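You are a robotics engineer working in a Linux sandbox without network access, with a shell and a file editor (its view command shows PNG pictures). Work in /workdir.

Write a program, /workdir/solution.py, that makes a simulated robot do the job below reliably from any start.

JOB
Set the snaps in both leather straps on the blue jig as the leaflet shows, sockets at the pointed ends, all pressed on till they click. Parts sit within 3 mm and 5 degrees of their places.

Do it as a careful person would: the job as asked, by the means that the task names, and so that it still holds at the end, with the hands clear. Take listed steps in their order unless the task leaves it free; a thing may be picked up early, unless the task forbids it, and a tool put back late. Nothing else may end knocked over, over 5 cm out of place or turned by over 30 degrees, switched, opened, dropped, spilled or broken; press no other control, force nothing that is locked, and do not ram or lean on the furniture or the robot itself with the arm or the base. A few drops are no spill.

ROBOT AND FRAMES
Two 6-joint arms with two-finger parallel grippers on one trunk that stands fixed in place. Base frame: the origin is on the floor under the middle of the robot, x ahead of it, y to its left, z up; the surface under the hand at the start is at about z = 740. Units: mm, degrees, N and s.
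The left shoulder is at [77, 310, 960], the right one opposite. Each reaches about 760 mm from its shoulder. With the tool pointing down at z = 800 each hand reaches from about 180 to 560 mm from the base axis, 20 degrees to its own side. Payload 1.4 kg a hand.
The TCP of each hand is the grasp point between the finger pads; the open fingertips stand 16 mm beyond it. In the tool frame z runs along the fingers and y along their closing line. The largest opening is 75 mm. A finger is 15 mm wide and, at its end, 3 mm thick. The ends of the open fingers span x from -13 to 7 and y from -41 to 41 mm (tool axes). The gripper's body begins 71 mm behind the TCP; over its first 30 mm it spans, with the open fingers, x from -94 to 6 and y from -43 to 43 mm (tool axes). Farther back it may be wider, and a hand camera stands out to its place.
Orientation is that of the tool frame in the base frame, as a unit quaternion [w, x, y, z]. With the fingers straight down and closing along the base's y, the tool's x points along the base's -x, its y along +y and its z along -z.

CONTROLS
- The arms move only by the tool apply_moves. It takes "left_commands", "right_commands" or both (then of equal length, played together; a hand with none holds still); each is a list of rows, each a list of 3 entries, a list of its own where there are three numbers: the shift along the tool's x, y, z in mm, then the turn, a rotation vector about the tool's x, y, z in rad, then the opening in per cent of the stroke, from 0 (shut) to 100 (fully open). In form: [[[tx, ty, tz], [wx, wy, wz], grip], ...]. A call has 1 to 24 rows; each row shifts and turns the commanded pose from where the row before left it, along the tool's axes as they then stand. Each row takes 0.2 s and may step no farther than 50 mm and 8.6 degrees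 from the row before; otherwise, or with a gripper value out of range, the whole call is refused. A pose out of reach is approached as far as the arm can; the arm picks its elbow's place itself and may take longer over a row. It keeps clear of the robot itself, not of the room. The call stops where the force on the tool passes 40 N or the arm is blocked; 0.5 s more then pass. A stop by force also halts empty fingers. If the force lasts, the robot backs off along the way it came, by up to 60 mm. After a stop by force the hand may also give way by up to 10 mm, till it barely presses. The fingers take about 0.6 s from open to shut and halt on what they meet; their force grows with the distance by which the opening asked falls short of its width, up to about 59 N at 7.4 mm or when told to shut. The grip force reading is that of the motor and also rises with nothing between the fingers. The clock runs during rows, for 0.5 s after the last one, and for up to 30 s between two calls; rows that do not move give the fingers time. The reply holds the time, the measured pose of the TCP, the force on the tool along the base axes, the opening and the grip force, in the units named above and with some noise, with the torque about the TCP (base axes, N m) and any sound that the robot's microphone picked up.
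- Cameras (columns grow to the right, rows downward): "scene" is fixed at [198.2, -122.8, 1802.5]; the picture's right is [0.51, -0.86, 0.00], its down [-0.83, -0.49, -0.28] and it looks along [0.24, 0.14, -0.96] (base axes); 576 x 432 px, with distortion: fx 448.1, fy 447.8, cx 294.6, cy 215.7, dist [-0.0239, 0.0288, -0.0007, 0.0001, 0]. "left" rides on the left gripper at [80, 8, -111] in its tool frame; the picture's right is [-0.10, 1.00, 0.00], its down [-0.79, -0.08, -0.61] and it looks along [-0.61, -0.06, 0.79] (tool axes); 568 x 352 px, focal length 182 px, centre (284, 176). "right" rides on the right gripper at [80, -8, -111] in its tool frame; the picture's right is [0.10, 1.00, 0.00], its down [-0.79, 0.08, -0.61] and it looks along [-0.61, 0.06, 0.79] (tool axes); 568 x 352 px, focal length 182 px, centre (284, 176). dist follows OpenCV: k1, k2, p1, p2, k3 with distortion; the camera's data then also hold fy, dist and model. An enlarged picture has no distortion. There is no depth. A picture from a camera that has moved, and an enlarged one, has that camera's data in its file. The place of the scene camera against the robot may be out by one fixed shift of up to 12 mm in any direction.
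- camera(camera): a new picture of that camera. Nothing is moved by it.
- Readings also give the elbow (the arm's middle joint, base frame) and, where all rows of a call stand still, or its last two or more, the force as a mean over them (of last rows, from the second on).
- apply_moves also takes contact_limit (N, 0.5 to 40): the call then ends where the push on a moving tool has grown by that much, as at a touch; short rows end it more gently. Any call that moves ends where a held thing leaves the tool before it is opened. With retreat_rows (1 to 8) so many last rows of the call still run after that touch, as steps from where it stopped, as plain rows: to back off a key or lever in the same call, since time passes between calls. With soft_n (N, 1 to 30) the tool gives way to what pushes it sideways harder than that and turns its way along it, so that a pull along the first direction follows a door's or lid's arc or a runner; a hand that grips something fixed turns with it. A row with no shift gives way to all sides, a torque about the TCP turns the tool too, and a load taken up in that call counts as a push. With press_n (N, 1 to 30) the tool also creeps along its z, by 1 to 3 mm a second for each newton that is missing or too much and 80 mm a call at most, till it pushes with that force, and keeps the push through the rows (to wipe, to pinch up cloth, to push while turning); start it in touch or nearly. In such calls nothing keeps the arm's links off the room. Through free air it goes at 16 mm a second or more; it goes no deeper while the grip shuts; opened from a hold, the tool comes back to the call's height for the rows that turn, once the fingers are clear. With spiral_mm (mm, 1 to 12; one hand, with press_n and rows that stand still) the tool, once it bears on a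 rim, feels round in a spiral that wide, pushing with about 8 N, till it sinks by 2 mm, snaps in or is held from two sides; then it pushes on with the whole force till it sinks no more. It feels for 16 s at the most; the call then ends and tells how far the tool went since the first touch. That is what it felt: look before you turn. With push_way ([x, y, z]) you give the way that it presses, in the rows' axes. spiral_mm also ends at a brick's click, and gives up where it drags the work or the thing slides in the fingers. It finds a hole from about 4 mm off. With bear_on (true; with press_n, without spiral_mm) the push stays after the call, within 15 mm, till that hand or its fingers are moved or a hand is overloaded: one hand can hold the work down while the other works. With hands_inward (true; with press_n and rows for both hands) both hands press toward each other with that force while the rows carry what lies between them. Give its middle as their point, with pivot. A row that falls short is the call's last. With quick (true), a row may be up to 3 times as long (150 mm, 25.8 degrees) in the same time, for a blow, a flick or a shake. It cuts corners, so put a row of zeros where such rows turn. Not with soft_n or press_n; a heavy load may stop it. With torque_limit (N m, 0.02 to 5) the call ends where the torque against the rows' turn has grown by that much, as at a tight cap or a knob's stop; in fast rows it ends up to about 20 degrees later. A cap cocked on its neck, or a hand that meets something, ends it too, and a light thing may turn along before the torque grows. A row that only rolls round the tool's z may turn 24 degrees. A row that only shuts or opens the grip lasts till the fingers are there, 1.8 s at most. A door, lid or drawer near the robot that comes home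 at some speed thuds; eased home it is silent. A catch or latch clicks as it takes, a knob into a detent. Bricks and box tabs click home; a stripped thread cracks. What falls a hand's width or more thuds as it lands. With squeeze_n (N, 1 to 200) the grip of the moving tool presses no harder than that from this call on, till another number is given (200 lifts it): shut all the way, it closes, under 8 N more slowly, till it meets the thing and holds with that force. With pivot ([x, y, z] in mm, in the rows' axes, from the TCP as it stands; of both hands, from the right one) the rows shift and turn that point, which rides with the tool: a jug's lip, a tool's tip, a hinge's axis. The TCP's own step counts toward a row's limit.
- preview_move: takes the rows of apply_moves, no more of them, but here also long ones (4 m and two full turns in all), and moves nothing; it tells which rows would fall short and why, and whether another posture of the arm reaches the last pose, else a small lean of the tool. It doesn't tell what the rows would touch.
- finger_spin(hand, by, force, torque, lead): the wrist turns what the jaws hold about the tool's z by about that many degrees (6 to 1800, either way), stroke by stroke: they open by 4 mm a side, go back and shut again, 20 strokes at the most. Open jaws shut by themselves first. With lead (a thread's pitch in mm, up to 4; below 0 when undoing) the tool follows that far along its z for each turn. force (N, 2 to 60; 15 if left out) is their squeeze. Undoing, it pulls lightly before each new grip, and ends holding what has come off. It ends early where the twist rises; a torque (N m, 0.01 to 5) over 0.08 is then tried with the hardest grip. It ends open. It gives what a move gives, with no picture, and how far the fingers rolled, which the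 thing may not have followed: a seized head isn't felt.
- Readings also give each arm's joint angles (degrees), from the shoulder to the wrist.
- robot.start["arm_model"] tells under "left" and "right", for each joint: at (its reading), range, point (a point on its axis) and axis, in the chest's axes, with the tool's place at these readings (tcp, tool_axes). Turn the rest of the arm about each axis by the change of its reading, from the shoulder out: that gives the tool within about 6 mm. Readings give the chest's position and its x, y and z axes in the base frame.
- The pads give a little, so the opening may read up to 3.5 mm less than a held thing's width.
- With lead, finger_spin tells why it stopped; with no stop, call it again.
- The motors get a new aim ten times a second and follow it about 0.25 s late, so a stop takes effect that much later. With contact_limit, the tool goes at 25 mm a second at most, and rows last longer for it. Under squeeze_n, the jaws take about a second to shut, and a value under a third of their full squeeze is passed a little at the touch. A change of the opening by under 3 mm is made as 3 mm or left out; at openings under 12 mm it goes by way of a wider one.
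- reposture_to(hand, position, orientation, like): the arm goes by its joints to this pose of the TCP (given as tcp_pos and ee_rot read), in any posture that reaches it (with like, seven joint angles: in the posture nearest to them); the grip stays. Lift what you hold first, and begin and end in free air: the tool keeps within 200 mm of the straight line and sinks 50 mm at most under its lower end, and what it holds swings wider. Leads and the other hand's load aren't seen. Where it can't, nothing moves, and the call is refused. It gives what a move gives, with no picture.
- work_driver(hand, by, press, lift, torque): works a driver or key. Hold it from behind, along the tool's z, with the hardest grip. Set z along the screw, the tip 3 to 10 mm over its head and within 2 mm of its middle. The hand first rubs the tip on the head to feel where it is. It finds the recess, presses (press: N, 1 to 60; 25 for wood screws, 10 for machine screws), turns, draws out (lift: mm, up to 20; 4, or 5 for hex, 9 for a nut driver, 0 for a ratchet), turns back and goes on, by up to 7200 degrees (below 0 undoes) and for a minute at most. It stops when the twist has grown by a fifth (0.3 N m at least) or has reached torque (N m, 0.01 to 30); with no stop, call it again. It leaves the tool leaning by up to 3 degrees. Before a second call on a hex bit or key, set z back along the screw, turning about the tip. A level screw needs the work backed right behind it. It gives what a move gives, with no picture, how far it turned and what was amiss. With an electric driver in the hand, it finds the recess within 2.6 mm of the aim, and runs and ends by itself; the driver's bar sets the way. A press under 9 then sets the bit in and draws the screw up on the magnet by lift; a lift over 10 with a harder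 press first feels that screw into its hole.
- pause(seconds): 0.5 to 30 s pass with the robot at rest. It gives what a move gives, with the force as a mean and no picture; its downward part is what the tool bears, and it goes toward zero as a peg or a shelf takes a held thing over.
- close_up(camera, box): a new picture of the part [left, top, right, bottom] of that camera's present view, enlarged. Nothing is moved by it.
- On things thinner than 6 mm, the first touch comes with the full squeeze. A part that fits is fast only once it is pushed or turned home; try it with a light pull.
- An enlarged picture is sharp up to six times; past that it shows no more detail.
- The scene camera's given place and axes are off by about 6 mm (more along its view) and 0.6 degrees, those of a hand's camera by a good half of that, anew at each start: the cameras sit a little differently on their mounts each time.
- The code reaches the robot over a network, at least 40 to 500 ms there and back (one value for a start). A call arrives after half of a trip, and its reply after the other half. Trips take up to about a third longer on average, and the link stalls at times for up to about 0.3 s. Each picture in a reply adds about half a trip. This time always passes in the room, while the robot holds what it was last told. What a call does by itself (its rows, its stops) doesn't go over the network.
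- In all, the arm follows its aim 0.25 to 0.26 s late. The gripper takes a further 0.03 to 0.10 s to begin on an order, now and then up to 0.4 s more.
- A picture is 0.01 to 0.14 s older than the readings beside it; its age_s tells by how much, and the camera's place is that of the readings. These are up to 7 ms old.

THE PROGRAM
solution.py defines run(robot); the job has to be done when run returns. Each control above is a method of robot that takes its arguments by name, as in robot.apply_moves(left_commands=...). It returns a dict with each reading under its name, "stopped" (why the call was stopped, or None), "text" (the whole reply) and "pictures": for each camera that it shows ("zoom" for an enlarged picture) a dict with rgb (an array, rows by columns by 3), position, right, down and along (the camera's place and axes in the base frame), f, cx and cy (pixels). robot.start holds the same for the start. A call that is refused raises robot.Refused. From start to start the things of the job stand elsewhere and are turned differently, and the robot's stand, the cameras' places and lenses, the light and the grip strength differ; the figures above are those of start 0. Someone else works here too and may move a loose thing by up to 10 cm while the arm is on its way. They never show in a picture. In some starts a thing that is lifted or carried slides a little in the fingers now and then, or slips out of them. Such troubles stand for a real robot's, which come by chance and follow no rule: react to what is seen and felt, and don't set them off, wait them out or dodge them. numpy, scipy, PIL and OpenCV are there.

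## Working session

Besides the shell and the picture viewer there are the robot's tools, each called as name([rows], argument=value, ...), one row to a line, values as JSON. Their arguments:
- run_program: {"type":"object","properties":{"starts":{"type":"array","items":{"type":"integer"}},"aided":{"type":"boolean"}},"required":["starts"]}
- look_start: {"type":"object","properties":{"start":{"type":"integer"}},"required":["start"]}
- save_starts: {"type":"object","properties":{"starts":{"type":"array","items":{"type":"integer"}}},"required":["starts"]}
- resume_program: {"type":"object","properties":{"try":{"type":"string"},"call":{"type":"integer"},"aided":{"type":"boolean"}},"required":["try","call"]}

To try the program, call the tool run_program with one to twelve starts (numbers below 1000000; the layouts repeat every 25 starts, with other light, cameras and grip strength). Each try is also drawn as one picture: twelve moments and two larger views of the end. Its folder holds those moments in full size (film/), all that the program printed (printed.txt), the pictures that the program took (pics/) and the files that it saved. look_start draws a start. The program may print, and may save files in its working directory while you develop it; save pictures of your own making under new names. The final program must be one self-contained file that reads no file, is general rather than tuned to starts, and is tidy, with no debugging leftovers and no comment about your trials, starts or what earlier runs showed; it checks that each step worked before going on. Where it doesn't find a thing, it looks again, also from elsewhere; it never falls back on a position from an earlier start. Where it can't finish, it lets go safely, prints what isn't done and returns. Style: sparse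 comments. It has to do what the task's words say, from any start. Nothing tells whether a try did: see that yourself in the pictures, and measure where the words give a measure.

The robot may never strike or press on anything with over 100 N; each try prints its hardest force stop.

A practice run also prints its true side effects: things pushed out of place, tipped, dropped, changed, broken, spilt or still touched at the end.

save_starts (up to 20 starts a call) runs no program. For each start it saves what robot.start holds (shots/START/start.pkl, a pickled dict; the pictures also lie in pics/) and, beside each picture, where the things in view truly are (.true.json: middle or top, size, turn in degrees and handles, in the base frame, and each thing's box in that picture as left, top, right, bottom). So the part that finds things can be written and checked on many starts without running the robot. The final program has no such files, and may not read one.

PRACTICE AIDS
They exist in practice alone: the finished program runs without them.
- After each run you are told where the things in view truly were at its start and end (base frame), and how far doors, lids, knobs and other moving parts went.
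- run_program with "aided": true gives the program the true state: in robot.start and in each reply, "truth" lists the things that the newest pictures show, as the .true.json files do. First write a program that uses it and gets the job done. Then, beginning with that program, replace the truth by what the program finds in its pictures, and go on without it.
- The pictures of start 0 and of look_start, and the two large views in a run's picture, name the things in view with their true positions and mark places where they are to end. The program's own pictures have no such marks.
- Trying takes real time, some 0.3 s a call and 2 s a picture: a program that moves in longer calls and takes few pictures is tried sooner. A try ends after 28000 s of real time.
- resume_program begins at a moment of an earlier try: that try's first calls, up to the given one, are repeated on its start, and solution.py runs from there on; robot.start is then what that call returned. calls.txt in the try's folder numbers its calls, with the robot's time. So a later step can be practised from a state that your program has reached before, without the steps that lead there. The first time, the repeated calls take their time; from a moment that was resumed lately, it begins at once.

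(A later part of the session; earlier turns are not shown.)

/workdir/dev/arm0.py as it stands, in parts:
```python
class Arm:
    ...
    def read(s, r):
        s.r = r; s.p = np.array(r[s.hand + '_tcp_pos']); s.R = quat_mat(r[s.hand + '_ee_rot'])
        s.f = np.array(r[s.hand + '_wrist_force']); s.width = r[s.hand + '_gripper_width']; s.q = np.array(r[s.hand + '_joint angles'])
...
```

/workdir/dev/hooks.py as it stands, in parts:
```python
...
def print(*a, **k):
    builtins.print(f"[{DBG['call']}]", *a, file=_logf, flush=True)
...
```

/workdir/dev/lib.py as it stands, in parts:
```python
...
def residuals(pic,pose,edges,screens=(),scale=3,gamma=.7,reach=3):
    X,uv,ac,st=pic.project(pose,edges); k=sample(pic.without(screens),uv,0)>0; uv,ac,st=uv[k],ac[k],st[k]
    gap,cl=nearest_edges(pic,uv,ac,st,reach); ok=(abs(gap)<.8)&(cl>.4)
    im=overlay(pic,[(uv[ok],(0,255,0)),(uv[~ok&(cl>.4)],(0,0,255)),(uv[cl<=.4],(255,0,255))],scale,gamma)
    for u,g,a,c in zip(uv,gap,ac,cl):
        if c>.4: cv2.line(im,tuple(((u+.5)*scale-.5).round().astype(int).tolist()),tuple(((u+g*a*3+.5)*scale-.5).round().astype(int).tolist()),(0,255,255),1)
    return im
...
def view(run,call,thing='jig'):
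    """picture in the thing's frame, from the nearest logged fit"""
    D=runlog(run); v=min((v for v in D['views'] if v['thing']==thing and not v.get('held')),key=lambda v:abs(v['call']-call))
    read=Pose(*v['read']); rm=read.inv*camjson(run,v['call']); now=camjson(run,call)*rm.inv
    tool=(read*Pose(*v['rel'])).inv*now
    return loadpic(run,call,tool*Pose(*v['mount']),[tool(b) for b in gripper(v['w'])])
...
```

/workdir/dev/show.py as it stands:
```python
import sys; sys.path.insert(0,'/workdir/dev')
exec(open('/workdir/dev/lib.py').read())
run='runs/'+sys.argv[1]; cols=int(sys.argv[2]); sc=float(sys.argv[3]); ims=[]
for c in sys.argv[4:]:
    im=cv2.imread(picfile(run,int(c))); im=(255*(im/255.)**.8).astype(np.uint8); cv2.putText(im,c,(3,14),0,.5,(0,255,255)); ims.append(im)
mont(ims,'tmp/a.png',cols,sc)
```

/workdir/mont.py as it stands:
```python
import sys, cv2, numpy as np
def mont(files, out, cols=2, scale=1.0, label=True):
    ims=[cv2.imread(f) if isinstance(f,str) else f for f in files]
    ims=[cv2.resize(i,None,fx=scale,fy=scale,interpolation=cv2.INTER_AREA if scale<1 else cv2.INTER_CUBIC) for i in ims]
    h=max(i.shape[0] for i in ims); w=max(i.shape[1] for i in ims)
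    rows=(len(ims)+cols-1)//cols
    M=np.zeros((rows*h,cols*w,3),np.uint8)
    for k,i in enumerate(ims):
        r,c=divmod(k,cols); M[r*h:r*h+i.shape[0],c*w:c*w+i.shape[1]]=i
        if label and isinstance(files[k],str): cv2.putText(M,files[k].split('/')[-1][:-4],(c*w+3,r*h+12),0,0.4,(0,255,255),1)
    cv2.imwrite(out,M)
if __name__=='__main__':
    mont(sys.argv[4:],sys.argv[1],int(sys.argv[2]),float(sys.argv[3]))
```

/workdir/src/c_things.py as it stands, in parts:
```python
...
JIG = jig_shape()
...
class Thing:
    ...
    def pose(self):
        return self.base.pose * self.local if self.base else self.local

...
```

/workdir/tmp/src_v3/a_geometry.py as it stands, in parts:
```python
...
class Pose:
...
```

View /workdir/start0/pics/000_scene.png

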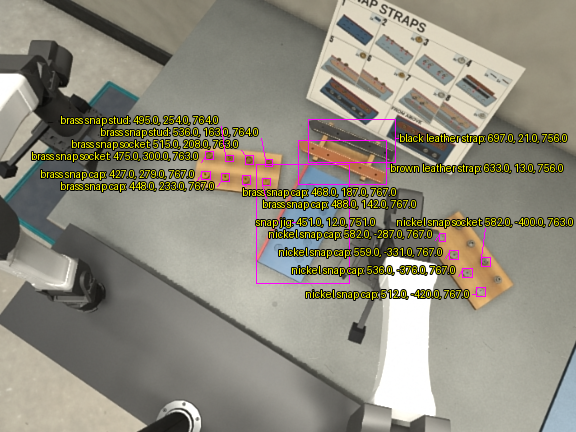

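```bash
cd /workdir && cat > tmp/v1.py <<'E'
exec(open('/workdir/dev/lib.py').read())
run='runs/027_start16'
pic=view(run,728); im=residuals(pic,Pose(),JIG.edges,scale=3)
cv2.imwrite('tmp/a.png',im)
print(pic.pose.p)
E
python3 tmp/v1.py
```

```text
[-64.44 -80.4   91.99]
```

View /workdir/tmp/a.png

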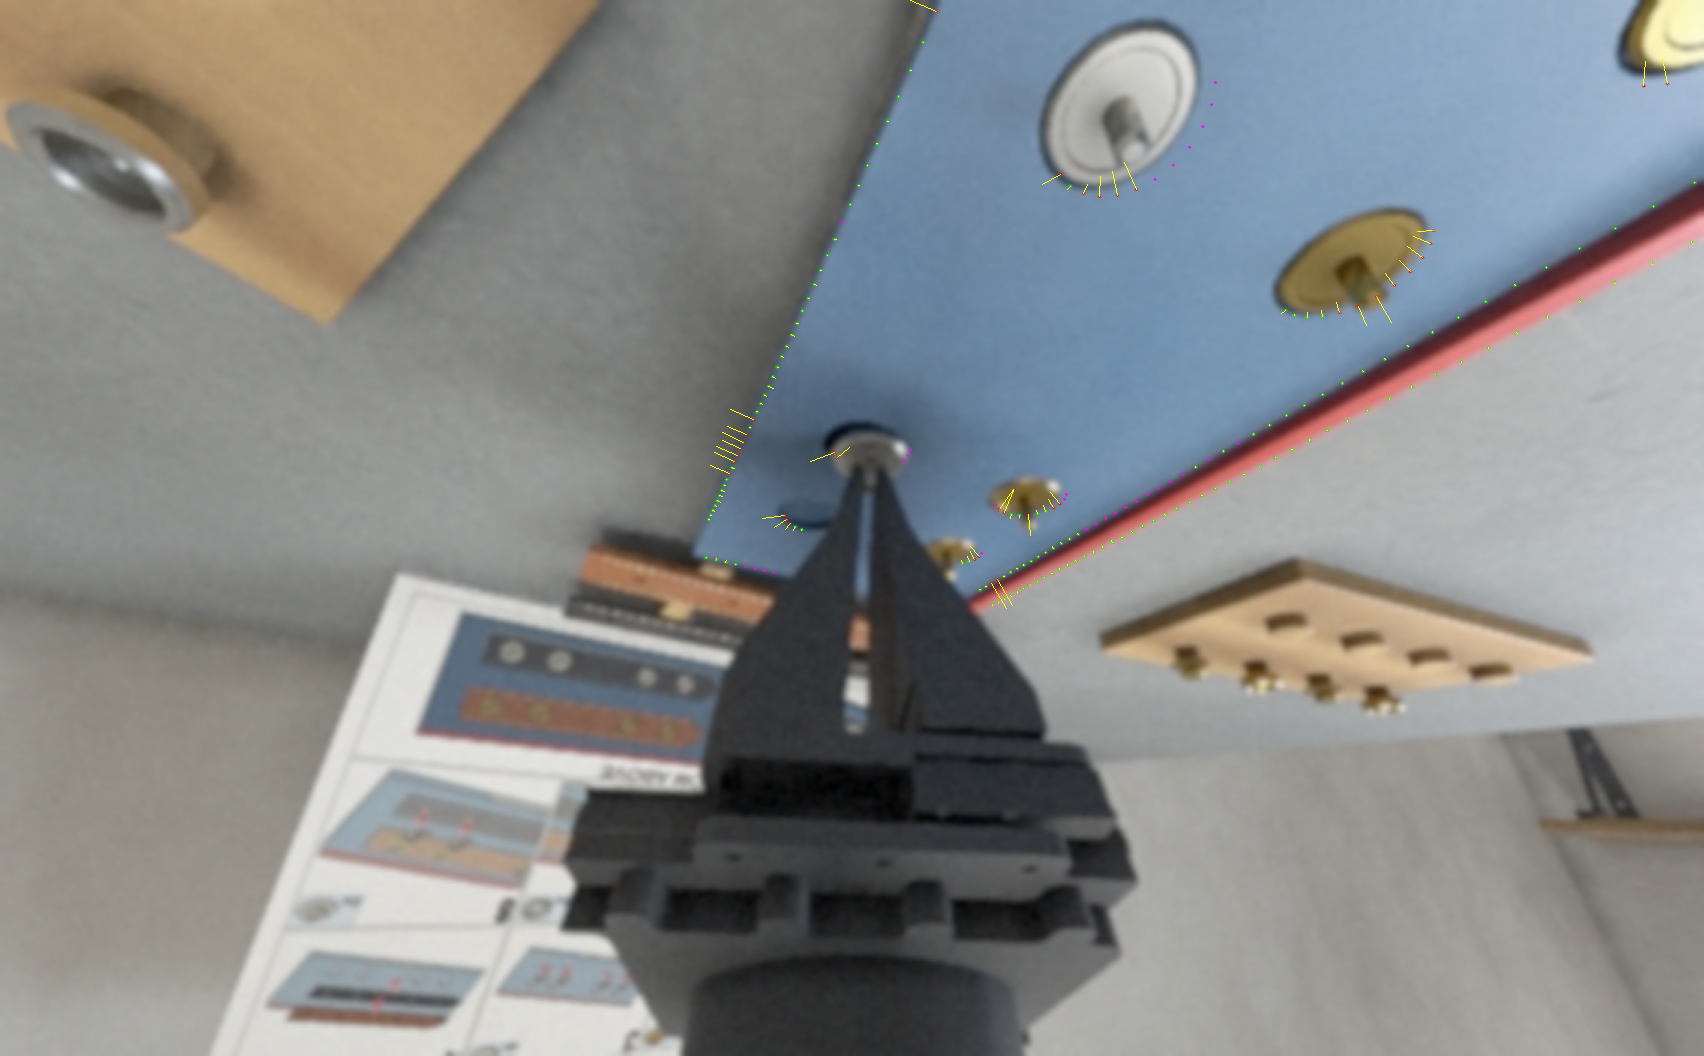

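```bash
cd /workdir && grep -n "====\|SETBACK\|SEEN\|CLICKED\| post \|TRUTH.*socket\|FAIL" runs/027_start11/log.txt | tail -62 | cut -c1-170
```

```text
7:[27] ==== 0 brass cap (-85, 24, -3.6) 36.3
35:[64]  SEEN brass cap left [ 2.33 -0.16  0.06] lean 29
39:[68] ==== 1 brass cap (-43, 24, -3.6) 98.3
65:[97]  SEEN brass cap left [ 0.51 -0.27  0.36] lean 23
69:[101] ==== 2 brass cap (43, 24, -3.6) 142.9
95:[136]  SEEN brass cap left [ 0.34 -0.03 -0.07] lean 7
99:[140] ==== 3 brass cap (85, 24, -3.6) 200.3
125:[169]  SEEN brass cap left [-0.52 -0.1   0.37] lean 8
129:[173] ==== 4 nickel cap (-85, -30, -3.6) 244.7
155:[205]  SEEN nickel cap right [ 0.74 -0.3   0.63] lean 18
159:[209] ==== 5 nickel cap (-43, -30, -3.6) 296.1
187:[245]  SEEN nickel cap right [-0.12 -0.11  1.56] lean 23
191:[249] ==== 6 nickel cap (43, -30, -3.6) 352.6
217:[280]  SEEN nickel cap right [ 0.58 -0.12  0.11] lean 28
221:[284] ==== 7 nickel cap (85, -30, -3.6) 401.1
249:[324]  SEEN nickel cap right [-1.32 -0.46  3.37] lean 31
259:[340]  SEEN nickel cap right [-0.12  0.02  2.7 ] lean 31
263:[344] ==== 8 brass brown strap (0, 24, 3.8) 494.6
318:[397] ==== 9 nickel black strap (0, -30, 3.8) 596.1
330:[409] SETBACK the black strap is not where it was
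362:[447] SETBACK the black strap is not between the fingers
404:[484] ==== 10 brass socket (-85, 24, 3.8) 770.5
421:[504]  post [ 0.26  0.58 -0.  ]
438:[535]  CLICKED brass socket left [2.2  0.43 0.48] lean 28
440:[537] ==== 11 brass socket (-43, 24, 3.8) 855.4
457:[557]  post [ 0.29  0.58 -0.  ]
471:[569]  CLICKED brass socket left [ 3.03  0.41 -0.41] lean 24
473:[571] ==== 12 brass stud (43, 24, 3.8) 904.6
490:[595]  post [-0.52  0.73  0.  ]
503:[609]  CLICKED brass stud left [0.95 0.01 0.64] lean 8
505:[611] ==== 13 brass stud (85, 24, 3.8) 964.2
522:[630]  post [-0.29  0.41  0.  ]
538:[649]  CLICKED brass stud left [0.52 0.07 2.1 ] lean 8
540:[651] ==== 14 nickel socket (-85, -30, 3.8) 1023.5
559:[674]  post [-0.26 -0.56  0.  ]
571:[688]  SEEN nickel socket right [-0.53 -0.2   5.91] lean 20
572:[690] SETBACK the nickel socket has not clicked
589:[709]  post [ 0.65 -0.52 -0.  ]
604:[727]  SEEN nickel socket right [4.41 1.12 3.15] lean 20
618:[750]  SEEN nickel socket right [-0.26  0.69  6.97] lean 20
628:[764]  SEEN nickel socket right [0.9  0.02 5.2 ] lean 20
629:[766] SETBACK the nickel socket has not clicked
646:[787]  post [-0.48 -0.34  0.  ]
663:[806]  SEEN nickel socket right [-0.95 -0.35  3.08] lean 21
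664:[808] SETBACK the nickel socket has not clicked
681:[828]  post [-0.51 -0.53  0.  ]
698:[849]  SEEN nickel socket right [-2.69 -0.16  0.61] lean 18
699:[851] SETBACK the nickel socket has not clicked
702:[855] SETBACK the nickel socket is not where it was
705:[858] SETBACK the nickel socket is not where it was
708:[861] SETBACK the nickel socket is not where it was
711:[864] SETBACK the nickel socket is not where it was
714:[867] SETBACK the nickel socket is not where it was
717:[870] SETBACK the nickel socket is not where it was
```

```bash
cd /workdir && grep -n "====\|SETBACK\|SEEN\|CLICKED\| post \|TRUTH.*stud\|FAIL\|measure\|shut\|held" runs/027_start10/log.txt | tail -40 | cut -c1-170
```

```text
449:[588]    measure brass stud slide 0.0 [-0.01  0.    0.02] tilt -0.4 bulk 0.65
450:[588]  post [-1.23 -1.86  0.  ]
463:[610]    measure brass stud slide 0.1 [ 0.05 -0.04  0.  ] tilt 0.0 bulk 0.67
464:[610]  SEEN brass stud left [8.44 0.33 9.44] lean 30
480:[629]    measure brass stud slide 1.0 [-1.97  0.03 -0.  ] tilt 0.0 bulk 0.46
481:[629]  SEEN brass stud left [-2.52  1.89  1.86] lean 28
492:[644] SETBACK the brass stud is not where it was
496:[651]    measure brass stud slide 0.6 [ 1.23 -0.17  0.  ] tilt -0.0 bulk 0.53
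497:[651]  post [-1.63 -0.51  0.  ]
506:[661]    measure brass stud slide 1.2 [2.23 0.26 0.  ] tilt 0.0 bulk 0.52
507:[661]  SEEN brass stud left [ 2.99 -0.08  9.75] lean 28
516:[672]    measure brass stud slide 0.1 [ 0.18 -0.01  0.  ] tilt 0.0 bulk 0.53
517:[672]  SEEN brass stud left [ 1.11 -0.45  8.95] lean 28
533:[694]    measure brass stud slide 1.6 [ 1.17 -0.07 -2.58] tilt 0.0 bulk 0.51
534:[694]  SEEN brass stud left [ 4.13  0.74 -1.95] lean 28
547:[710] SETBACK the brass stud is not where it was
551:[716]    measure brass stud slide 0.8 [1.16 0.51 0.  ] tilt 0.0 bulk 0.48
552:[716]  post [-0.83 -1.26  0.  ]
565:[737] SETBACK the brass stud is not where it was
569:[744]    measure brass stud slide 0.1 [-0.  -0.1 -0. ] tilt -0.0 bulk 0.49
570:[744]  post [ 0.27 -2.    0.  ]
581:[763] SETBACK the brass stud is not where it was
585:[770]    measure brass stud slide 0.1 [0.08 0.04 0.  ] tilt 0.0 bulk 0.47
586:[770]  post [ 0.4  -1.55  0.  ]
597:[782] SETBACK the brass stud is not where it was
601:[788]    measure brass stud slide 0.1 [-0.28  0.04  0.  ] tilt 0.0 bulk 0.52
602:[788]  post [ 0.02 -2.04  0.  ]
611:[798] SETBACK the brass stud is not where it was
615:[804]    measure brass stud slide 0.0 [0.   0.05 0.  ] tilt -0.0 bulk 0.45
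616:[804]  post [-0.13 -2.06  0.  ]
625:[815] SETBACK the brass stud is not where it was
629:[821]    measure brass stud slide 0.1 [ 0.14 -0.04  0.  ] tilt -0.0 bulk 0.50
630:[821]  post [-0.01 -2.09  0.  ]
639:[832] SETBACK the brass stud is not where it was
643:[838]    measure brass stud slide 1.2 [-2.16 -0.36 -0.  ] tilt 0.0 bulk 0.38
644:[838]  post [ 0.19 -1.98  0.  ]
653:[853] SETBACK the brass stud is not where it was
657:[859]    measure brass stud slide 1.1 [2.04 0.44 0.  ] tilt -0.0 bulk 0.52
658:[859]  post [ 0.47 -1.8   0.  ]
669:[878] SETBACK the brass stud is not where it was
```

```bash
cd /workdir && sed -n 540,720p runs/027_start11/log.txt | grep -v "board aside" | cut -c1-150 | head -110
```

```text
[651] ==== 14 nickel socket (-85, -30, 3.8) 1023.5
[651] pick nickel socket right 20
[655]    reg r board seek True 0.99/1.00 [ 0.72 -3.22  2.02  0.33 -0.28 -0.2 ]
[657]    settle 2.5 1 [ 0.28 -0.87  0.35] room 47
[658]    reg r board track True 0.99/1.00 [ 0.57  0.69 -0.18  0.07  0.1   0.07]
[659]    measure nickel socket slide 0.3 [-0.5  -0.26  0.66] tilt -0.3 bulk 0.85
[660]    settle (1.4, 1.4, 1) 1 [-0.06  0.09  0.64] room 50
[661]    reg r board track True 0.99/1.00 [-0.43  0.19  0.62 -0.01  0.12  0.08]
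[663]    settle (1.4, 1.4, 1) 2 [-0.37  0.34 -0.78] room 50
[664]    reg r board track True 0.97/0.99 [ 0.09 -0.08 -0.05  0.06  0.1   0.08]
[664]    settle (1.4, 1.4, 1) 0 [-0.38 -0.22 -0.81] room 50
[664]  at [-0.47 -0.33 -0.85]
[665]  shut 17.4
[666]    reg r board track True 0.95/0.98 [ 0.02 -0.36  0.09  0.05  0.05 -0.02]
[667]  held [ 0.48  0.17 -0.  ] [ 2.74  0.24 18.91] [-0.95 -0.47 -0.78]
[671]    reg r jig seek True 0.75/0.80 [-0.28  1.59 -1.39 -0.39 -0.2  -0.04]
[672]    settle 2.5 1 [0.83 0.06 2.24] room 46
[673]    reg r jig track True 0.75/0.82 [ 0.47 -0.61  0.07 -0.09  0.01 -0.07]
[674]    measure nickel socket slide 0.0 [ 0.06 -0.01 -0.  ] tilt -0.6 bulk 0.88
[674]  post [-0.26 -0.56  0.  ]
[677]    settle 0.5 3 [-0.04  0.36  0.36] room 47
[678]    reg r jig track True 0.78/0.86 [-0.78  1.13 -0.01 -0.05  0.04  0.06]
[680]    settle 0.5 2 [ 0.5  -0.02  0.02] room 47
[681]    reg r jig track True 0.79/0.88 [ 0.01  0.17  0.32  0.   -0.01  0.01]
[681]    settle 0.5 0 [ 0.27 -0.09  0.32] room 47
[681]  over [ 0.2  -2.33 11.86]
[682]  down [-0.37  0.85  5.97]
[683]   press 3 0 [-0.72 -0.19  5.17]
[684]   press 7 0 [-1.16 -0.56  4.68]
[687]    reg r jig track True 0.80/0.90 [-0.03 -0.18 -0.16 -0.05  0.01  0.02]
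[688]    measure nickel socket slide 0.1 [-0.09  0.08 -0.01] tilt -2.8 bulk 0.90
[688]  SEEN nickel socket right [-0.53 -0.2   5.91] lean 20
[690] SETBACK the nickel socket has not clicked
[690] pick nickel socket right 20
[693]    reg r jig seek True 0.75/0.79 [ 0.32 -0.59 -0.36  0.01 -0.02 -0.05]
[695]    settle 2.5 1 [-0.26  0.11  1.03] room 48
[696]    reg r jig track True 0.79/0.89 [-0.34  0.44  0.3  -0.09  0.05 -0.04]
[697]    measure nickel socket slide 3.7 [1.18 0.2  3.83] tilt 0.0 bulk 0.58
[698]    settle (1.4, 1.4, 1) 1 [0.79 0.51 0.33] room 49
[699]    reg r jig track True 0.85/0.93 [-0.18  0.15  0.02 -0.08  0.02  0.06]
[699]    settle (1.4, 1.4, 1) 0 [0.42 0.28 0.3 ] room 49
[699]  at [0.27 0.21 0.23]
[700]  shut 16.7
[701]    reg r jig track True 0.90/0.95 [-0.08  0.05  0.12 -0.03 -0.01  0.  ]
[702]  held [ 2.86  1.02 -0.  ] [ 1.48 -0.35 20.6 ] [-2.74 -0.88  0.35]
[706]    reg r jig seek True 0.75/0.79 [-0.09  0.32 -0.39 -0.06 -0.04  0.01]
[707]    settle 2.5 1 [-0.04  0.69 -0.33] room 47
[708]    reg r jig track True 0.76/0.84 [ 0.14  0.01 -0.01 -0.01 -0.   -0.04]
[709]    measure nickel socket slide 0.6 [-0.36  0.58  0.  ] tilt 0.0 bulk 0.48
[709]  post [ 0.65 -0.52 -0.  ]
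[714]    settle 0.5 5 [0.4  0.3  0.14] room 50
[715]    reg r jig track True 0.78/0.88 [-0.25  0.88  0.06 -0.03 -0.01  0.08]
[715]    settle 0.5 0 [-0.06  0.71  0.59] room 50
[715]  over [ 1.05 -2.21 12.12]
[716]  down [ 0.99 -0.64  3.86]
[717]   press 3 0 [-0.07  0.98  2.93]
[718]   press 7 0 [-0.62  0.91  1.84]
[719]   press 11 0 [-0.96  0.73  0.94]
[720]   press 18 0 [-0.5   1.22  1.9 ]
[721]   press 24 0 [-0.33  1.1   1.59]
[722]   press 29 0 [-0.3   1.21  1.7 ]
[723]   press 33 0 [-0.35  2.03  1.71]
[726]    reg r jig track True 0.81/0.90 [ 0.67 -1.21  0.37  0.    0.   -0.15]
[727]    measure nickel socket slide 1.4 [ 3.37  0.36 -0.88] tilt -0.0 bulk 0.48
[727]  SEEN nickel socket right [4.41 1.12 3.15] lean 20
[733]    settle 0.5 5 [-0.8  -0.07 -0.69] room 50
[734]    reg r jig track True 0.80/0.89 [-0.55  0.99 -0.12 -0.03 -0.01  0.14]
[737]    settle 0.5 3 [-0.21 -0.15 -0.79] room 50
[738]    reg r jig track True 0.80/0.90 [ 0.1  -0.56 -0.06 -0.01  0.01 -0.06]
[742]    settle 0.5 4 [ 0.37 -0.27  1.07] room 50
[743]    reg r jig track True 0.79/0.89 [-0.52  1.01 -0.23 -0.    0.    0.1 ]
[743]    settle 0.5 0 [-0.33  0.4   0.86] room 50
[743]  over [ 0.83 -1.88 12.4 ]
[744]  down [0.71 0.24 5.3 ]
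[745]   press 3 0 [-0.32  0.64  4.62]
[746]   press 7 0 [-1.08  0.24  3.9 ]
[749]    reg r jig track True 0.81/0.90 [ 0.85 -1.22  0.08 -0.02 -0.   -0.14]
[750]    measure nickel socket slide 0.3 [-0.47  0.06  0.  ] tilt 0.0 bulk 0.43
[750]  SEEN nickel socket right [-0.26  0.69  6.97] lean 20
[756]    settle 0.5 5 [0.22 0.05 0.61] room 50
[757]    reg r jig track True 0.79/0.88 [-0.29  0.23  0.25  0.02 -0.    0.03]
[757]    settle 0.5 0 [-0.25 -0.13  0.75] room 50
[757]  over [ 0.29 -1.82 12.28]
[758]  down [ 0.03 -0.75  5.25]
[759]   press 3 0 [0.43 0.66 4.58]
[760]   press 7 0 [0.1  0.26 3.87]
[763]    reg r jig track True 0.80/0.90 [-0.27  0.2  -0.27 -0.02  0.   -0.01]
[764]    measure nickel socket slide 0.2 [ 0.17 -0.12  0.  ] tilt -0.0 bulk 0.47
[764]  SEEN nickel socket right [0.9  0.02 5.2 ] lean 20
[766] SETBACK the nickel socket has not clicked
[766] pick nickel socket right 20
[769]    reg r jig seek True 0.76/0.81 [ 0.8  -0.38 -0.28  0.08 -0.1  -0.06]
[771]    settle 2.5 1 [-1.97 -0.39 -1.49] room 47
[772]    reg r jig track True 0.79/0.88 [-0.87  0.73 -0.15 -0.16  0.06  0.07]
[773]    measure nickel socket slide 4.8 [ 3.19 -0.66  3.5 ] tilt -0.0 bulk 0.57
[776]    settle (1.4, 1.4, 1) 3 [1.16 0.08 0.05] room 48
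[777]    reg r jig track True 0.80/0.90 [ 0.09  0.13  0.17 -0.02 -0.   -0.02]
[777]    settle (1.4, 1.4, 1) 0 [ 1.18 -0.38  0.29] room 48
[777]  at [ 1.02 -0.41  0.23]
[778]  shut 16.7
[779]    reg r jig track True 0.82/0.91 [ 0.06 -0.27  0.1  -0.    0.   -0.02]
[780]  held [ 2.3   1.08 -0.  ] [ 2.44  0.8  20.28] [-1.36 -1.43  0.39]
[784]    reg r jig seek True 0.75/0.81 [-0.07  0.7  -1.34 -0.04  0.02  0.07]
[785]    settle 2.5 1 [-1.27 -0.77 -1.86] room 47
[786]    reg r jig track True 0.77/0.86 [-0.46  0.63  0.96 -0.06  0.    0.05]
[787]    measure nickel socket slide 0.1 [ 0.09 -0.09  0.  ] tilt 0.0 bulk 0.44
[787]  post [-0.48 -0.34  0.  ]
[790]    settle 0.5 3 [-0.37 -0.14 -0.45] room 50
[791]    reg r jig track True 0.80/0.90 [ 0.02  0.26  0.18 -0.06  0.    0.01]
[793]    settle 0.5 2 [0.07 0.2  0.97] room 50
```

```bash
cd /workdir && grep -n "close_up" runs/027_start11/calls.txt | awk '{print $1}' | cut -d: -f2 | tail -28 | tr '\n' ' '; python3 dev/show.py 027_start11 3 1 674 688 692 709 727 750 764 787 806 828 849 855
```

```text
656 659 667 674 688 694 697 702 709 727 750 764 770 773 780 787 806 812 815 821 828 849 855 858 861 864 867 870 Traceback (most recent call last):
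  File "/workdir/dev/show.py", line 5, in <module>
    im=cv2.imread(picfile(run,int(c))); im=(255*(im/255.)**.8).astype(np.uint8); cv2.putText(im,c,(3,14),0,.5,(0,255,255)); ims.append(im)
                  ~~~~~~~^^^^^^^^^^^^
  File "<string>", line 19, in picfile
KeyError: 692
```

```bash
cd /workdir && python3 dev/show.py 027_start11 3 1 674 688 694 697 702 709 727 750 764 849 855 858
```

```text
(no output)
```

View /workdir/tmp/a.png

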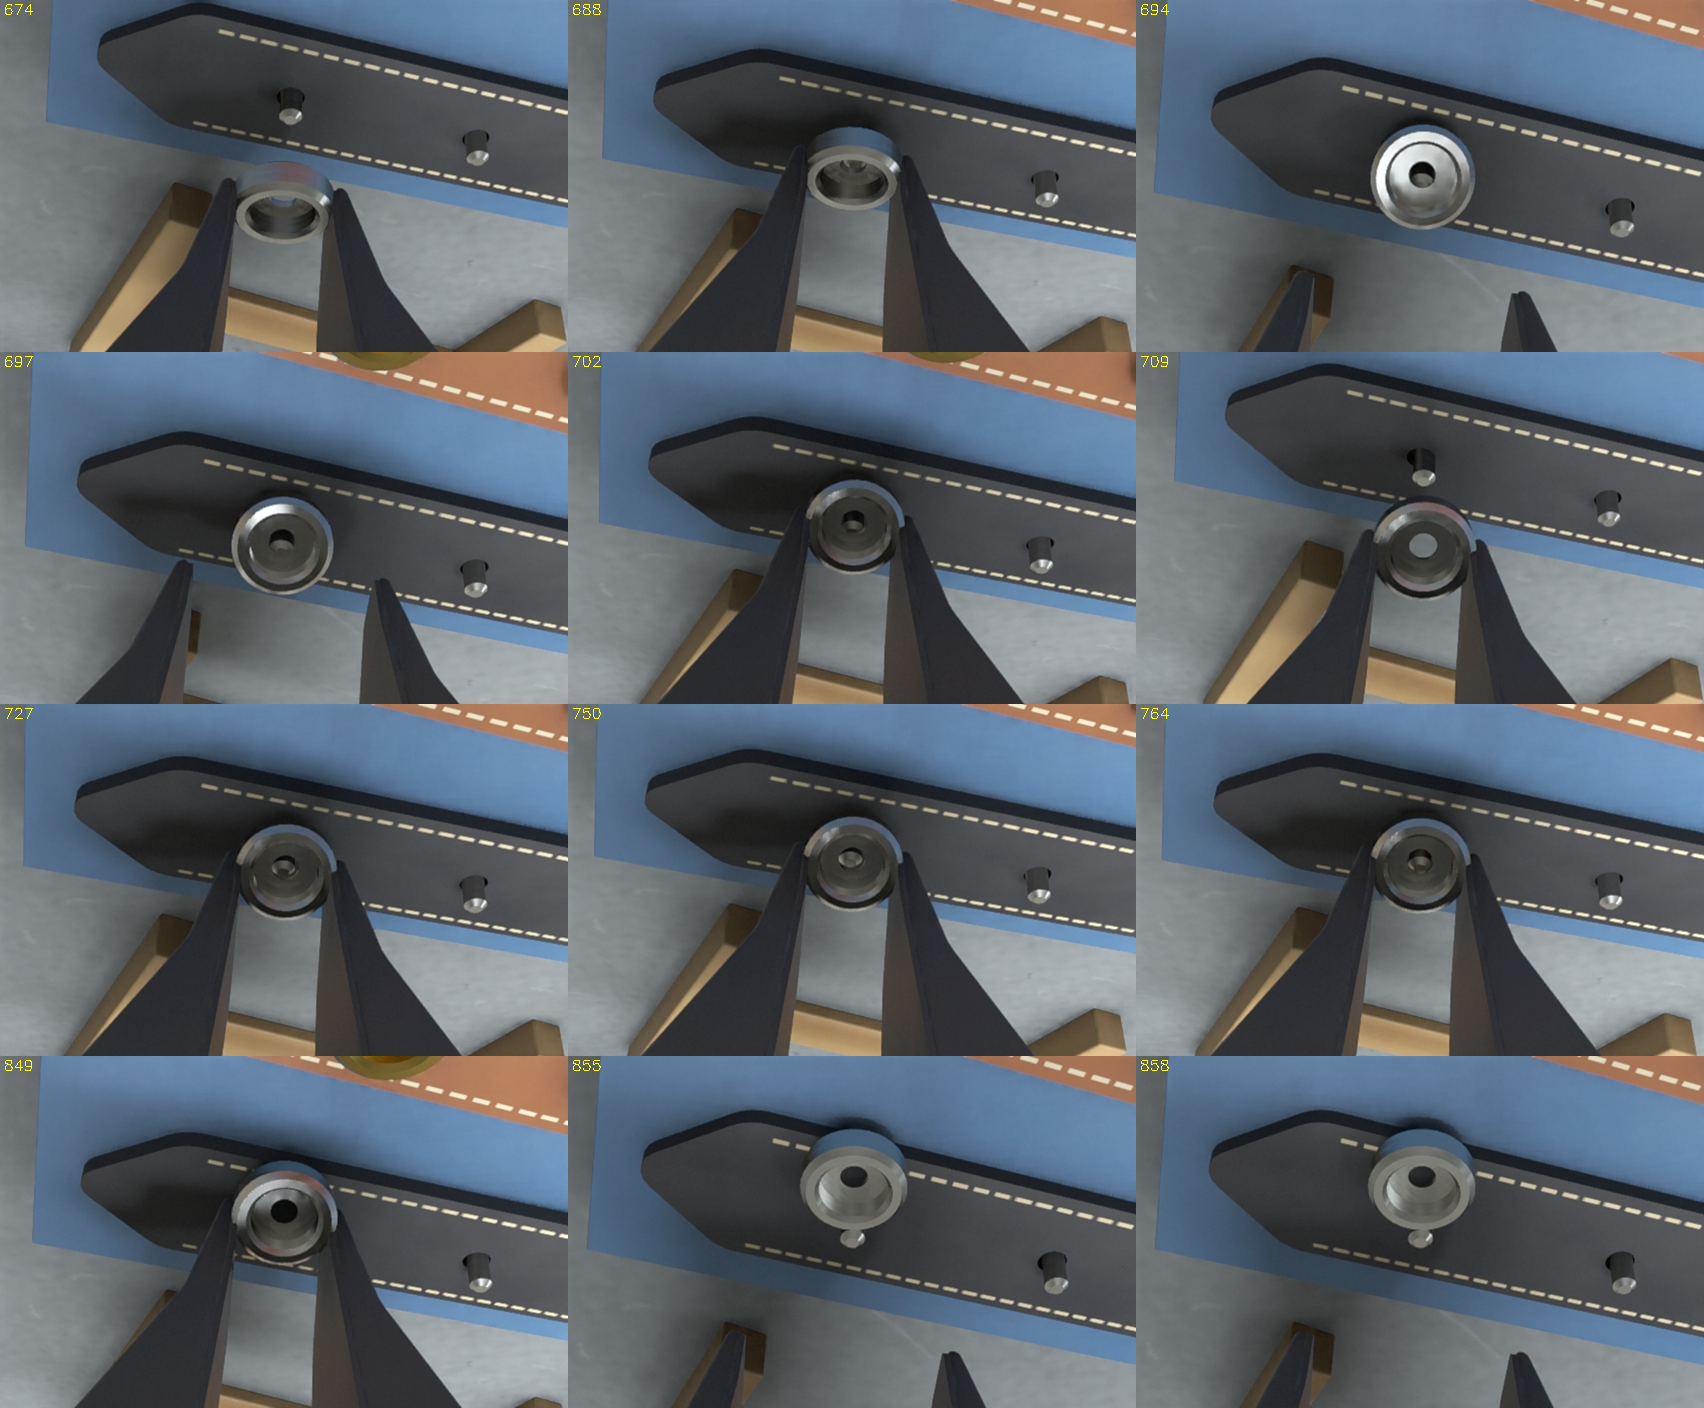

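```bash
cd /workdir && sed -n 428,493p runs/027_start10/log.txt | grep -v "board aside\|settle" | cut -c1-130 | head -50; tail -32 runs/027_start13/log.txt | grep -v "^ \|brass" | cut -c1-250; python3 dev/show.py 027_start10 3 1 588 610 629 644 651 878
```

```text
[559]   press 29 1 [ 2.26 -2.03 -2.21]
[562]    reg l jig track True 0.69/0.86 [ 0.55  0.95 -0.34  0.03  0.05 -0.35]
[563]    measure brass socket slide 0.4 [ 0.79  0.08 -0.1 ] tilt 1.0 bulk 0.82
[563]  CLICKED brass socket left [ 5.1   0.74 -0.58] lean 32
[565] CHECKPOINT step 12 926.3
[565] ==== 12 brass stud (43, 24, 3.8) 926.3
[565] pick brass stud left 28
[568]    reg l board seek True 0.75/0.91 [ 0.62 -1.71  2.52 -0.41 -0.33  0.01]
[574]    reg l board track True 0.95/0.99 [ 0.    0.53 -0.03 -0.06 -0.05  0.03]
[575]    measure brass stud slide 0.2 [ 0.03 -0.13  0.17] tilt -0.1 bulk 0.77
[578]    reg l board track True 0.97/1.00 [ 0.4   0.36 -0.   -0.   -0.07  0.04]
[578]  at [-0.19 -0.13  0.15]
[579]  shut 10.1
[580]    reg l board track True 0.92/0.98 [-0.02  0.06 -0.03  0.   -0.02 -0.03]
[581]  held [ 0.26 -0.19  0.  ] [ 6.79 -0.12 20.81] [0.12 0.11 0.71]
[585]    reg l jig seek True 0.67/0.82 0.68/0.83 0.21/0.34 0.10/0.53 0.05/0.32 [-1.    2.62 -2.58 -0.13  0.1  -0.16]
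[587]    reg l jig track True 0.79/0.87 [-0.34  0.56  0.03 -0.16 -0.18  0.01]
[588]    measure brass stud slide 0.0 [-0.01  0.    0.02] tilt -0.4 bulk 0.65
[588]  post [-1.23 -1.86  0.  ]
[593]    reg l jig track True 0.77/0.85 [ 1.11  0.77 -0.66 -0.01  0.07 -0.03]
[597]    reg l jig track True 0.80/0.87 [-0.77 -0.27  0.22 -0.04 -0.09  0.06]
[603]    reg l jig track True 0.73/0.81 [ 0.45  0.83 -0.29 -0.05  0.01  0.04]
[603]  over [-1.54  0.69  9.86]
[604]  down [-2.74  1.83  6.67]
[605]   press 3 0 [ 2.31 -2.3   5.89]
[606]   press 7 0 [ 2.18 -1.97  4.79]
[609]    reg l jig track True 0.83/0.89 [ 0.68 -0.37  0.1  -0.02 -0.09  0.11]
[610]    measure brass stud slide 0.1 [ 0.05 -0.04  0.  ] tilt 0.0 bulk 0.67
[610]  SEEN brass stud left [8.44 0.33 9.44] lean 30
[615]    reg l jig track True 0.76/0.84 [-1.07  0.29 -0.43 -0.08 -0.05 -0.04]
[617]    reg l jig track True 0.71/0.83 [-0.24  0.23 -0.06 -0.12 -0.01  0.07]
[617]  over [-1.03  1.43 11.17]
[618]  down [ 0.59 -0.11  3.86]
[619]   press 3 0 [0.01 0.82 3.07]
[620]   press 7 0 [-1.05  0.88  1.65]
[621]   press 11 0 [-1.82  1.35  0.8 ]
[622]   press 18 0 [-0.44 -0.08  1.71]
[623]   press 24 0 [-1.53 -0.    0.86]
[624]   press 29 0 [-0.05  2.7  -1.53]
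[625]   press 33 0 [-1.44  1.52 -1.75]
[628]    reg l jig track True 0.67/0.82 [-0.2   0.31 -0.09 -0.04 -0.06  0.02]
[629]    measure brass stud slide 1.0 [-1.97  0.03 -0.  ] tilt 0.0 bulk 0.46
[629]  SEEN brass stud left [-2.52  1.89  1.86] lean 28
[633]    reg l jig track True 0.83/0.87 [ 0.99  0.1  -0.39  0.02 -0.03  0.06]
[637]    reg l jig track True 0.84/0.89 [-0.   -0.03 -0.4   0.01 -0.02  0.03]
[637]  over [-1.14  1.99 11.2 ]
[638]  down [-1.51  1.94 10.48]
[639]   press 3 0 [ 2.07 -1.79  9.08]
[640]   press 7 0 [ 1.12 -1.43  7.97]
[643]    reg l jig track True 0.83/0.88 [ 0.16  0.43 -0.02  0.02 -0.02  0.04]
<run_path>.Setback: the nickel cap has slipped out

During handling of the above exception, another exception occurred:

Traceback (most recent call last):
<run_path>.Trouble: the nickel cap has slipped out
```

View /workdir/tmp/a.png

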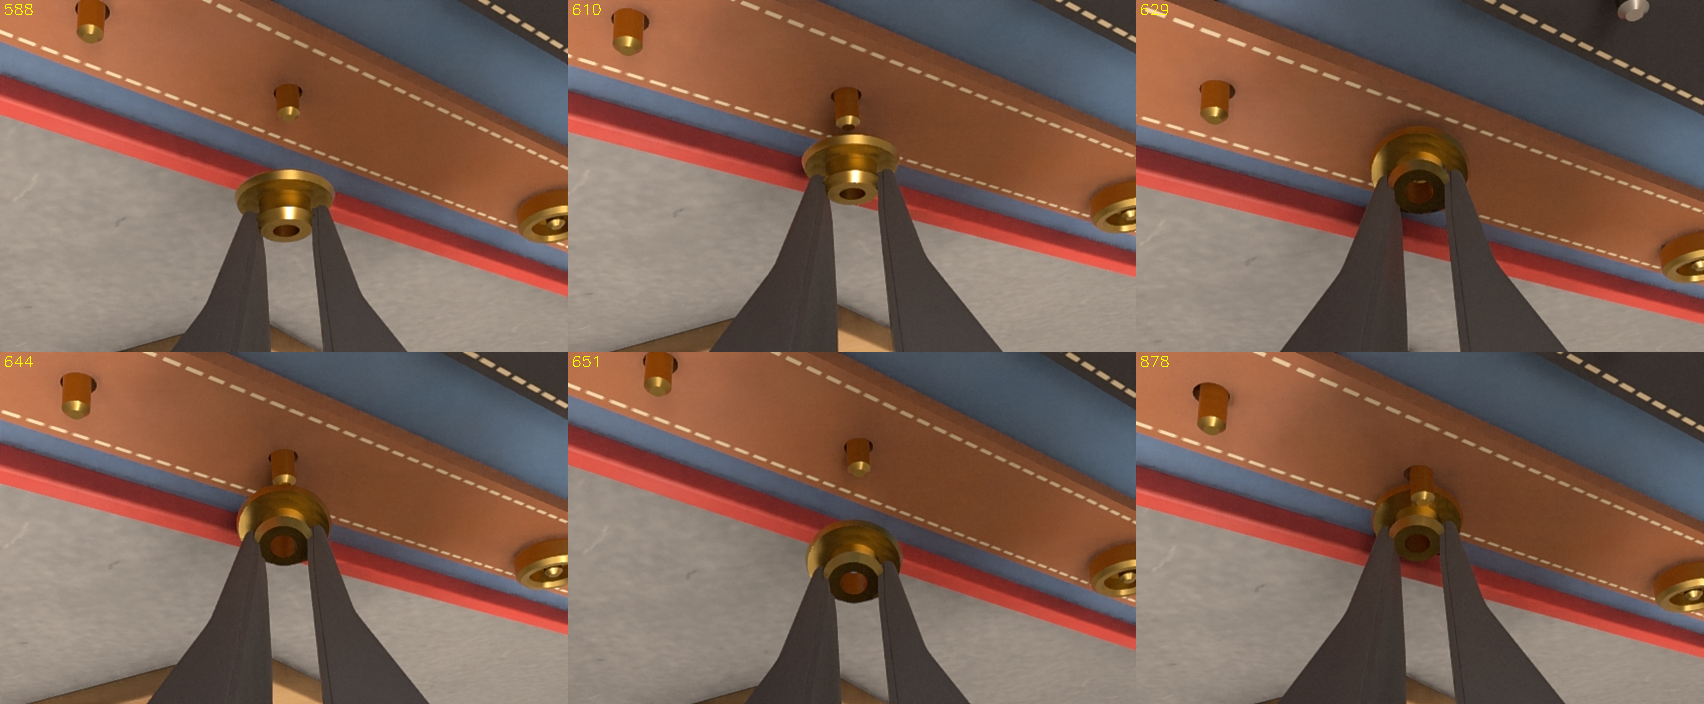

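```bash
cd /workdir && grep -n "TRUTH.*nickel cap\|>>\|pick nickel\|====" runs/027_start13/log.txt | tail -16 | cut -c1-330; tail -8 runs/027_start13/calls.txt | cut -c1-200; grep -B8 "SETBACK" runs/027_start13/log.txt | cut -c1-150|tail -12; ls runs/027_start8/dbg | grep held | head -30 | tr '\n' ' '
```

```text
7:[27] ==== 0 brass cap (-85, 24, -3.6) 35.7
39:[74] ==== 1 brass cap (-43, 24, -3.6) 106.7
67:[110] ==== 2 brass cap (43, 24, -3.6) 156.6
95:[141] ==== 3 brass cap (85, 24, -3.6) 197.0
125:[178] ==== 4 nickel cap (-85, -30, -3.6) 249.6
126:[178] pick nickel cap right 22
153:[213] ==== 5 nickel cap (-43, -30, -3.6) 300.7
154:[213] pick nickel cap right 14
181:[252] ==== 6 nickel cap (43, -30, -3.6) 359.2
182:[252] pick nickel cap right 14
198:[276]   >> apply_moves ['stopped in row 6 (right hand): the held thing left the tool; the commanded pose is now the measured one']
269 384.5 s camera
270 387.3 s apply_moves
271 387.4 s camera
272 387.6 s close_up
273 390.2 s apply_moves
274 392.2 s apply_moves
275 394.2 s apply_moves
276 395.7 s apply_moves
[263]  shut 3.1
[264]    reg r board track True 0.97/0.99 [ 0.    0.2   0.12 -0.03 -0.01 -0.01]
[265]  held [ 0.07 -0.08 -0.  ] [ 3.53  0.33 24.38] [-0.48 -0.13  1.2 ]
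[269]    reg r jig seek True 0.74/0.87 [ 1.66 -0.76  0.72  0.19  0.44 -0.16]
[270]    settle 2.5 1 [-0.33 -2.37 -0.76] room 58
[271]    reg r jig track True 0.63/0.92 [-0.14  1.06  0.16 -0.03 -0.05  0.04]
[272]    measure nickel cap slide 0.0 [-0.15  0.02  0.17] tilt 0.2 bulk 0.81
[276]   >> apply_moves ['stopped in row 6 (right hand): the held thing left the tool; the commanded pose is now the measured one']
[276] SETBACK the nickel cap has slipped out
0362_53_held.jpg 0365_54_held.jpg 0367_55_held.jpg 0371_56_held.jpg 0374_57_held.jpg 0377_58_held.jpg 0381_59_held.jpg 0384_60_held.jpg 0389_61_held.jpg 0392_62_held.jpg 0399_63_held.jpg 0402_64_held.jpg 0405_65_held.jpg 0408_66_held.jpg 0411_67_held.jpg 0414_68_held.jpg 0418_69_held.jpg 0420_70_held.jpg 0424_71_held.jpg 0427_72_held.jpg 0431_73_held.jpg 0434_74_held.jpg 0438_75_held.jpg 0441_76_held.jpg 0445_77_held.jpg 0448_78_held.jpg 0452_79_held.jpg 0455_80_held.jpg 0459_81_held.jpg 0462_82_held.jpg 
```

```bash
cd /workdir && grep -n "plan\|held \(True\|False\)\|edge\|STRAP\|strap over\|pinch\|SETBACK" runs/027_start8/log.txt | head -40 | cut -c1-170
```

```text
176:[220] SETBACK the nickel cap does not sit in the fingers
283:[323] plan left -40 [ 360.  -280.   743.5] -90.00000000000001
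295:[337] pinch at [ 1.28  0.05 -0.81] [-0.21 -0.21  0.25]
296:[340] pinched 2.6
302:[349] plan edges right 0 [-16.87   0.    13.3 ] None
315:[358] edge at [ 2.98 -0.15  1.28] [ 0.1  -0.3  -0.09]
317:[362]    held False [0. 0. 0.] [0. 0. 0.]
318:[362] edge grip 30.7 False [0. 0. 0.] [0. 0. 0.]
320:[365]    held False [0. 0. 0.] [0. 0. 0.]
323:[367]    held False [0. 0. 0.] [0. 0. 0.]
327:[371]    held False [0. 0. 0.] [0. 0. 0.]
329:[371]  strap over [-83.31   1.6   14.23  86.69   1.45  14.83]
331:[374]    held False [0. 0. 0.] [0. 0. 0.]
332:[374]  STRAP down [-84.58   0.56  10.65  85.42   0.43   9.81]
335:[377]    held False [0. 0. 0.] [0. 0. 0.]
338:[381]    held False [0. 0. 0.] [0. 0. 0.]
340:[381]  strap over [-82.96   2.27  15.1   87.03   2.11  16.75]
342:[384]    held False [0. 0. 0.] [0. 0. 0.]
343:[384]  STRAP down [-84.46   1.29  10.55  85.54   1.18  10.73]
346:[389]    held False [0. 0. 0.] [0. 0. 0.]
348:[389]  strap over [-83.37   1.49  15.18  86.62   0.8   16.64]
350:[392]    held False [0. 0. 0.] [0. 0. 0.]
351:[392]  STRAP down [-85.02   0.27  10.45  84.98  -0.31  10.19]
354:[399]    held False [0. 0. 0.] [0. 0. 0.]
356:[399]  strap over [-83.35   1.53  14.83  86.65   1.85  15.86]
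358:[402]    held False [0. 0. 0.] [0. 0. 0.]
359:[402]  STRAP down [-83.95   1.    10.7   86.05   1.33  10.33]
362:[405]    held False [0. 0. 0.] [0. 0. 0.]
364:[405]  strap over [-83.58   1.46  14.62  86.41   1.61  16.52]
366:[408]    held False [0. 0. 0.] [0. 0. 0.]
367:[408]  STRAP down [-84.78   0.61  10.47  85.22   0.73  10.73]
370:[411]    held False [0. 0. 0.] [0. 0. 0.]
372:[411]  strap over [-82.79   1.86  15.67  87.21   1.87  17.21]
374:[414]    held False [0. 0. 0.] [0. 0. 0.]
375:[414]  STRAP down [-83.88   0.85  10.57  86.12   0.83  10.54]
376:[415] SETBACK the brown strap misses its posts
378:[418]    held False [0. 0. 0.] [0. 0. 0.]
381:[420]    held False [0. 0. 0.] [0. 0. 0.]
385:[424]    held False [0. 0. 0.] [0. 0. 0.]
387:[424]  strap over [-82.35   2.19  15.11  87.64   1.88  17.18]
```

```bash
cd /workdir && python3 - <<'E'
import cv2,sys
sys.path.insert(0,'.')
from mont import mont
mont([cv2.imread(f'runs/027_start8/dbg/{n}_held.jpg') for n in ('0362_53','0365_54','0371_56','0374_57')],'tmp/a.png',2,1)
E
tail -5 runs/027_start13/log.txt | cut -c1-200; cat runs/027_start13/printed.txt | cut -c1-300
```

```text
    ~~~~~~~~~~~~~^^^^^^^^^^^^^^^^^^^^^^^^^^^^^^^^^^^^^^^^^^^^^^^^^^^^^^^^^^^^^^^^^^^^^^^^^^^^^
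  File "solution.py", line 1299, in set_part
    raise Trouble(reason)
<run_path>.Trouble: the nickel cap has slipped out

FAILED 276 <run_path>.Trouble: the nickel cap has slipped out
```

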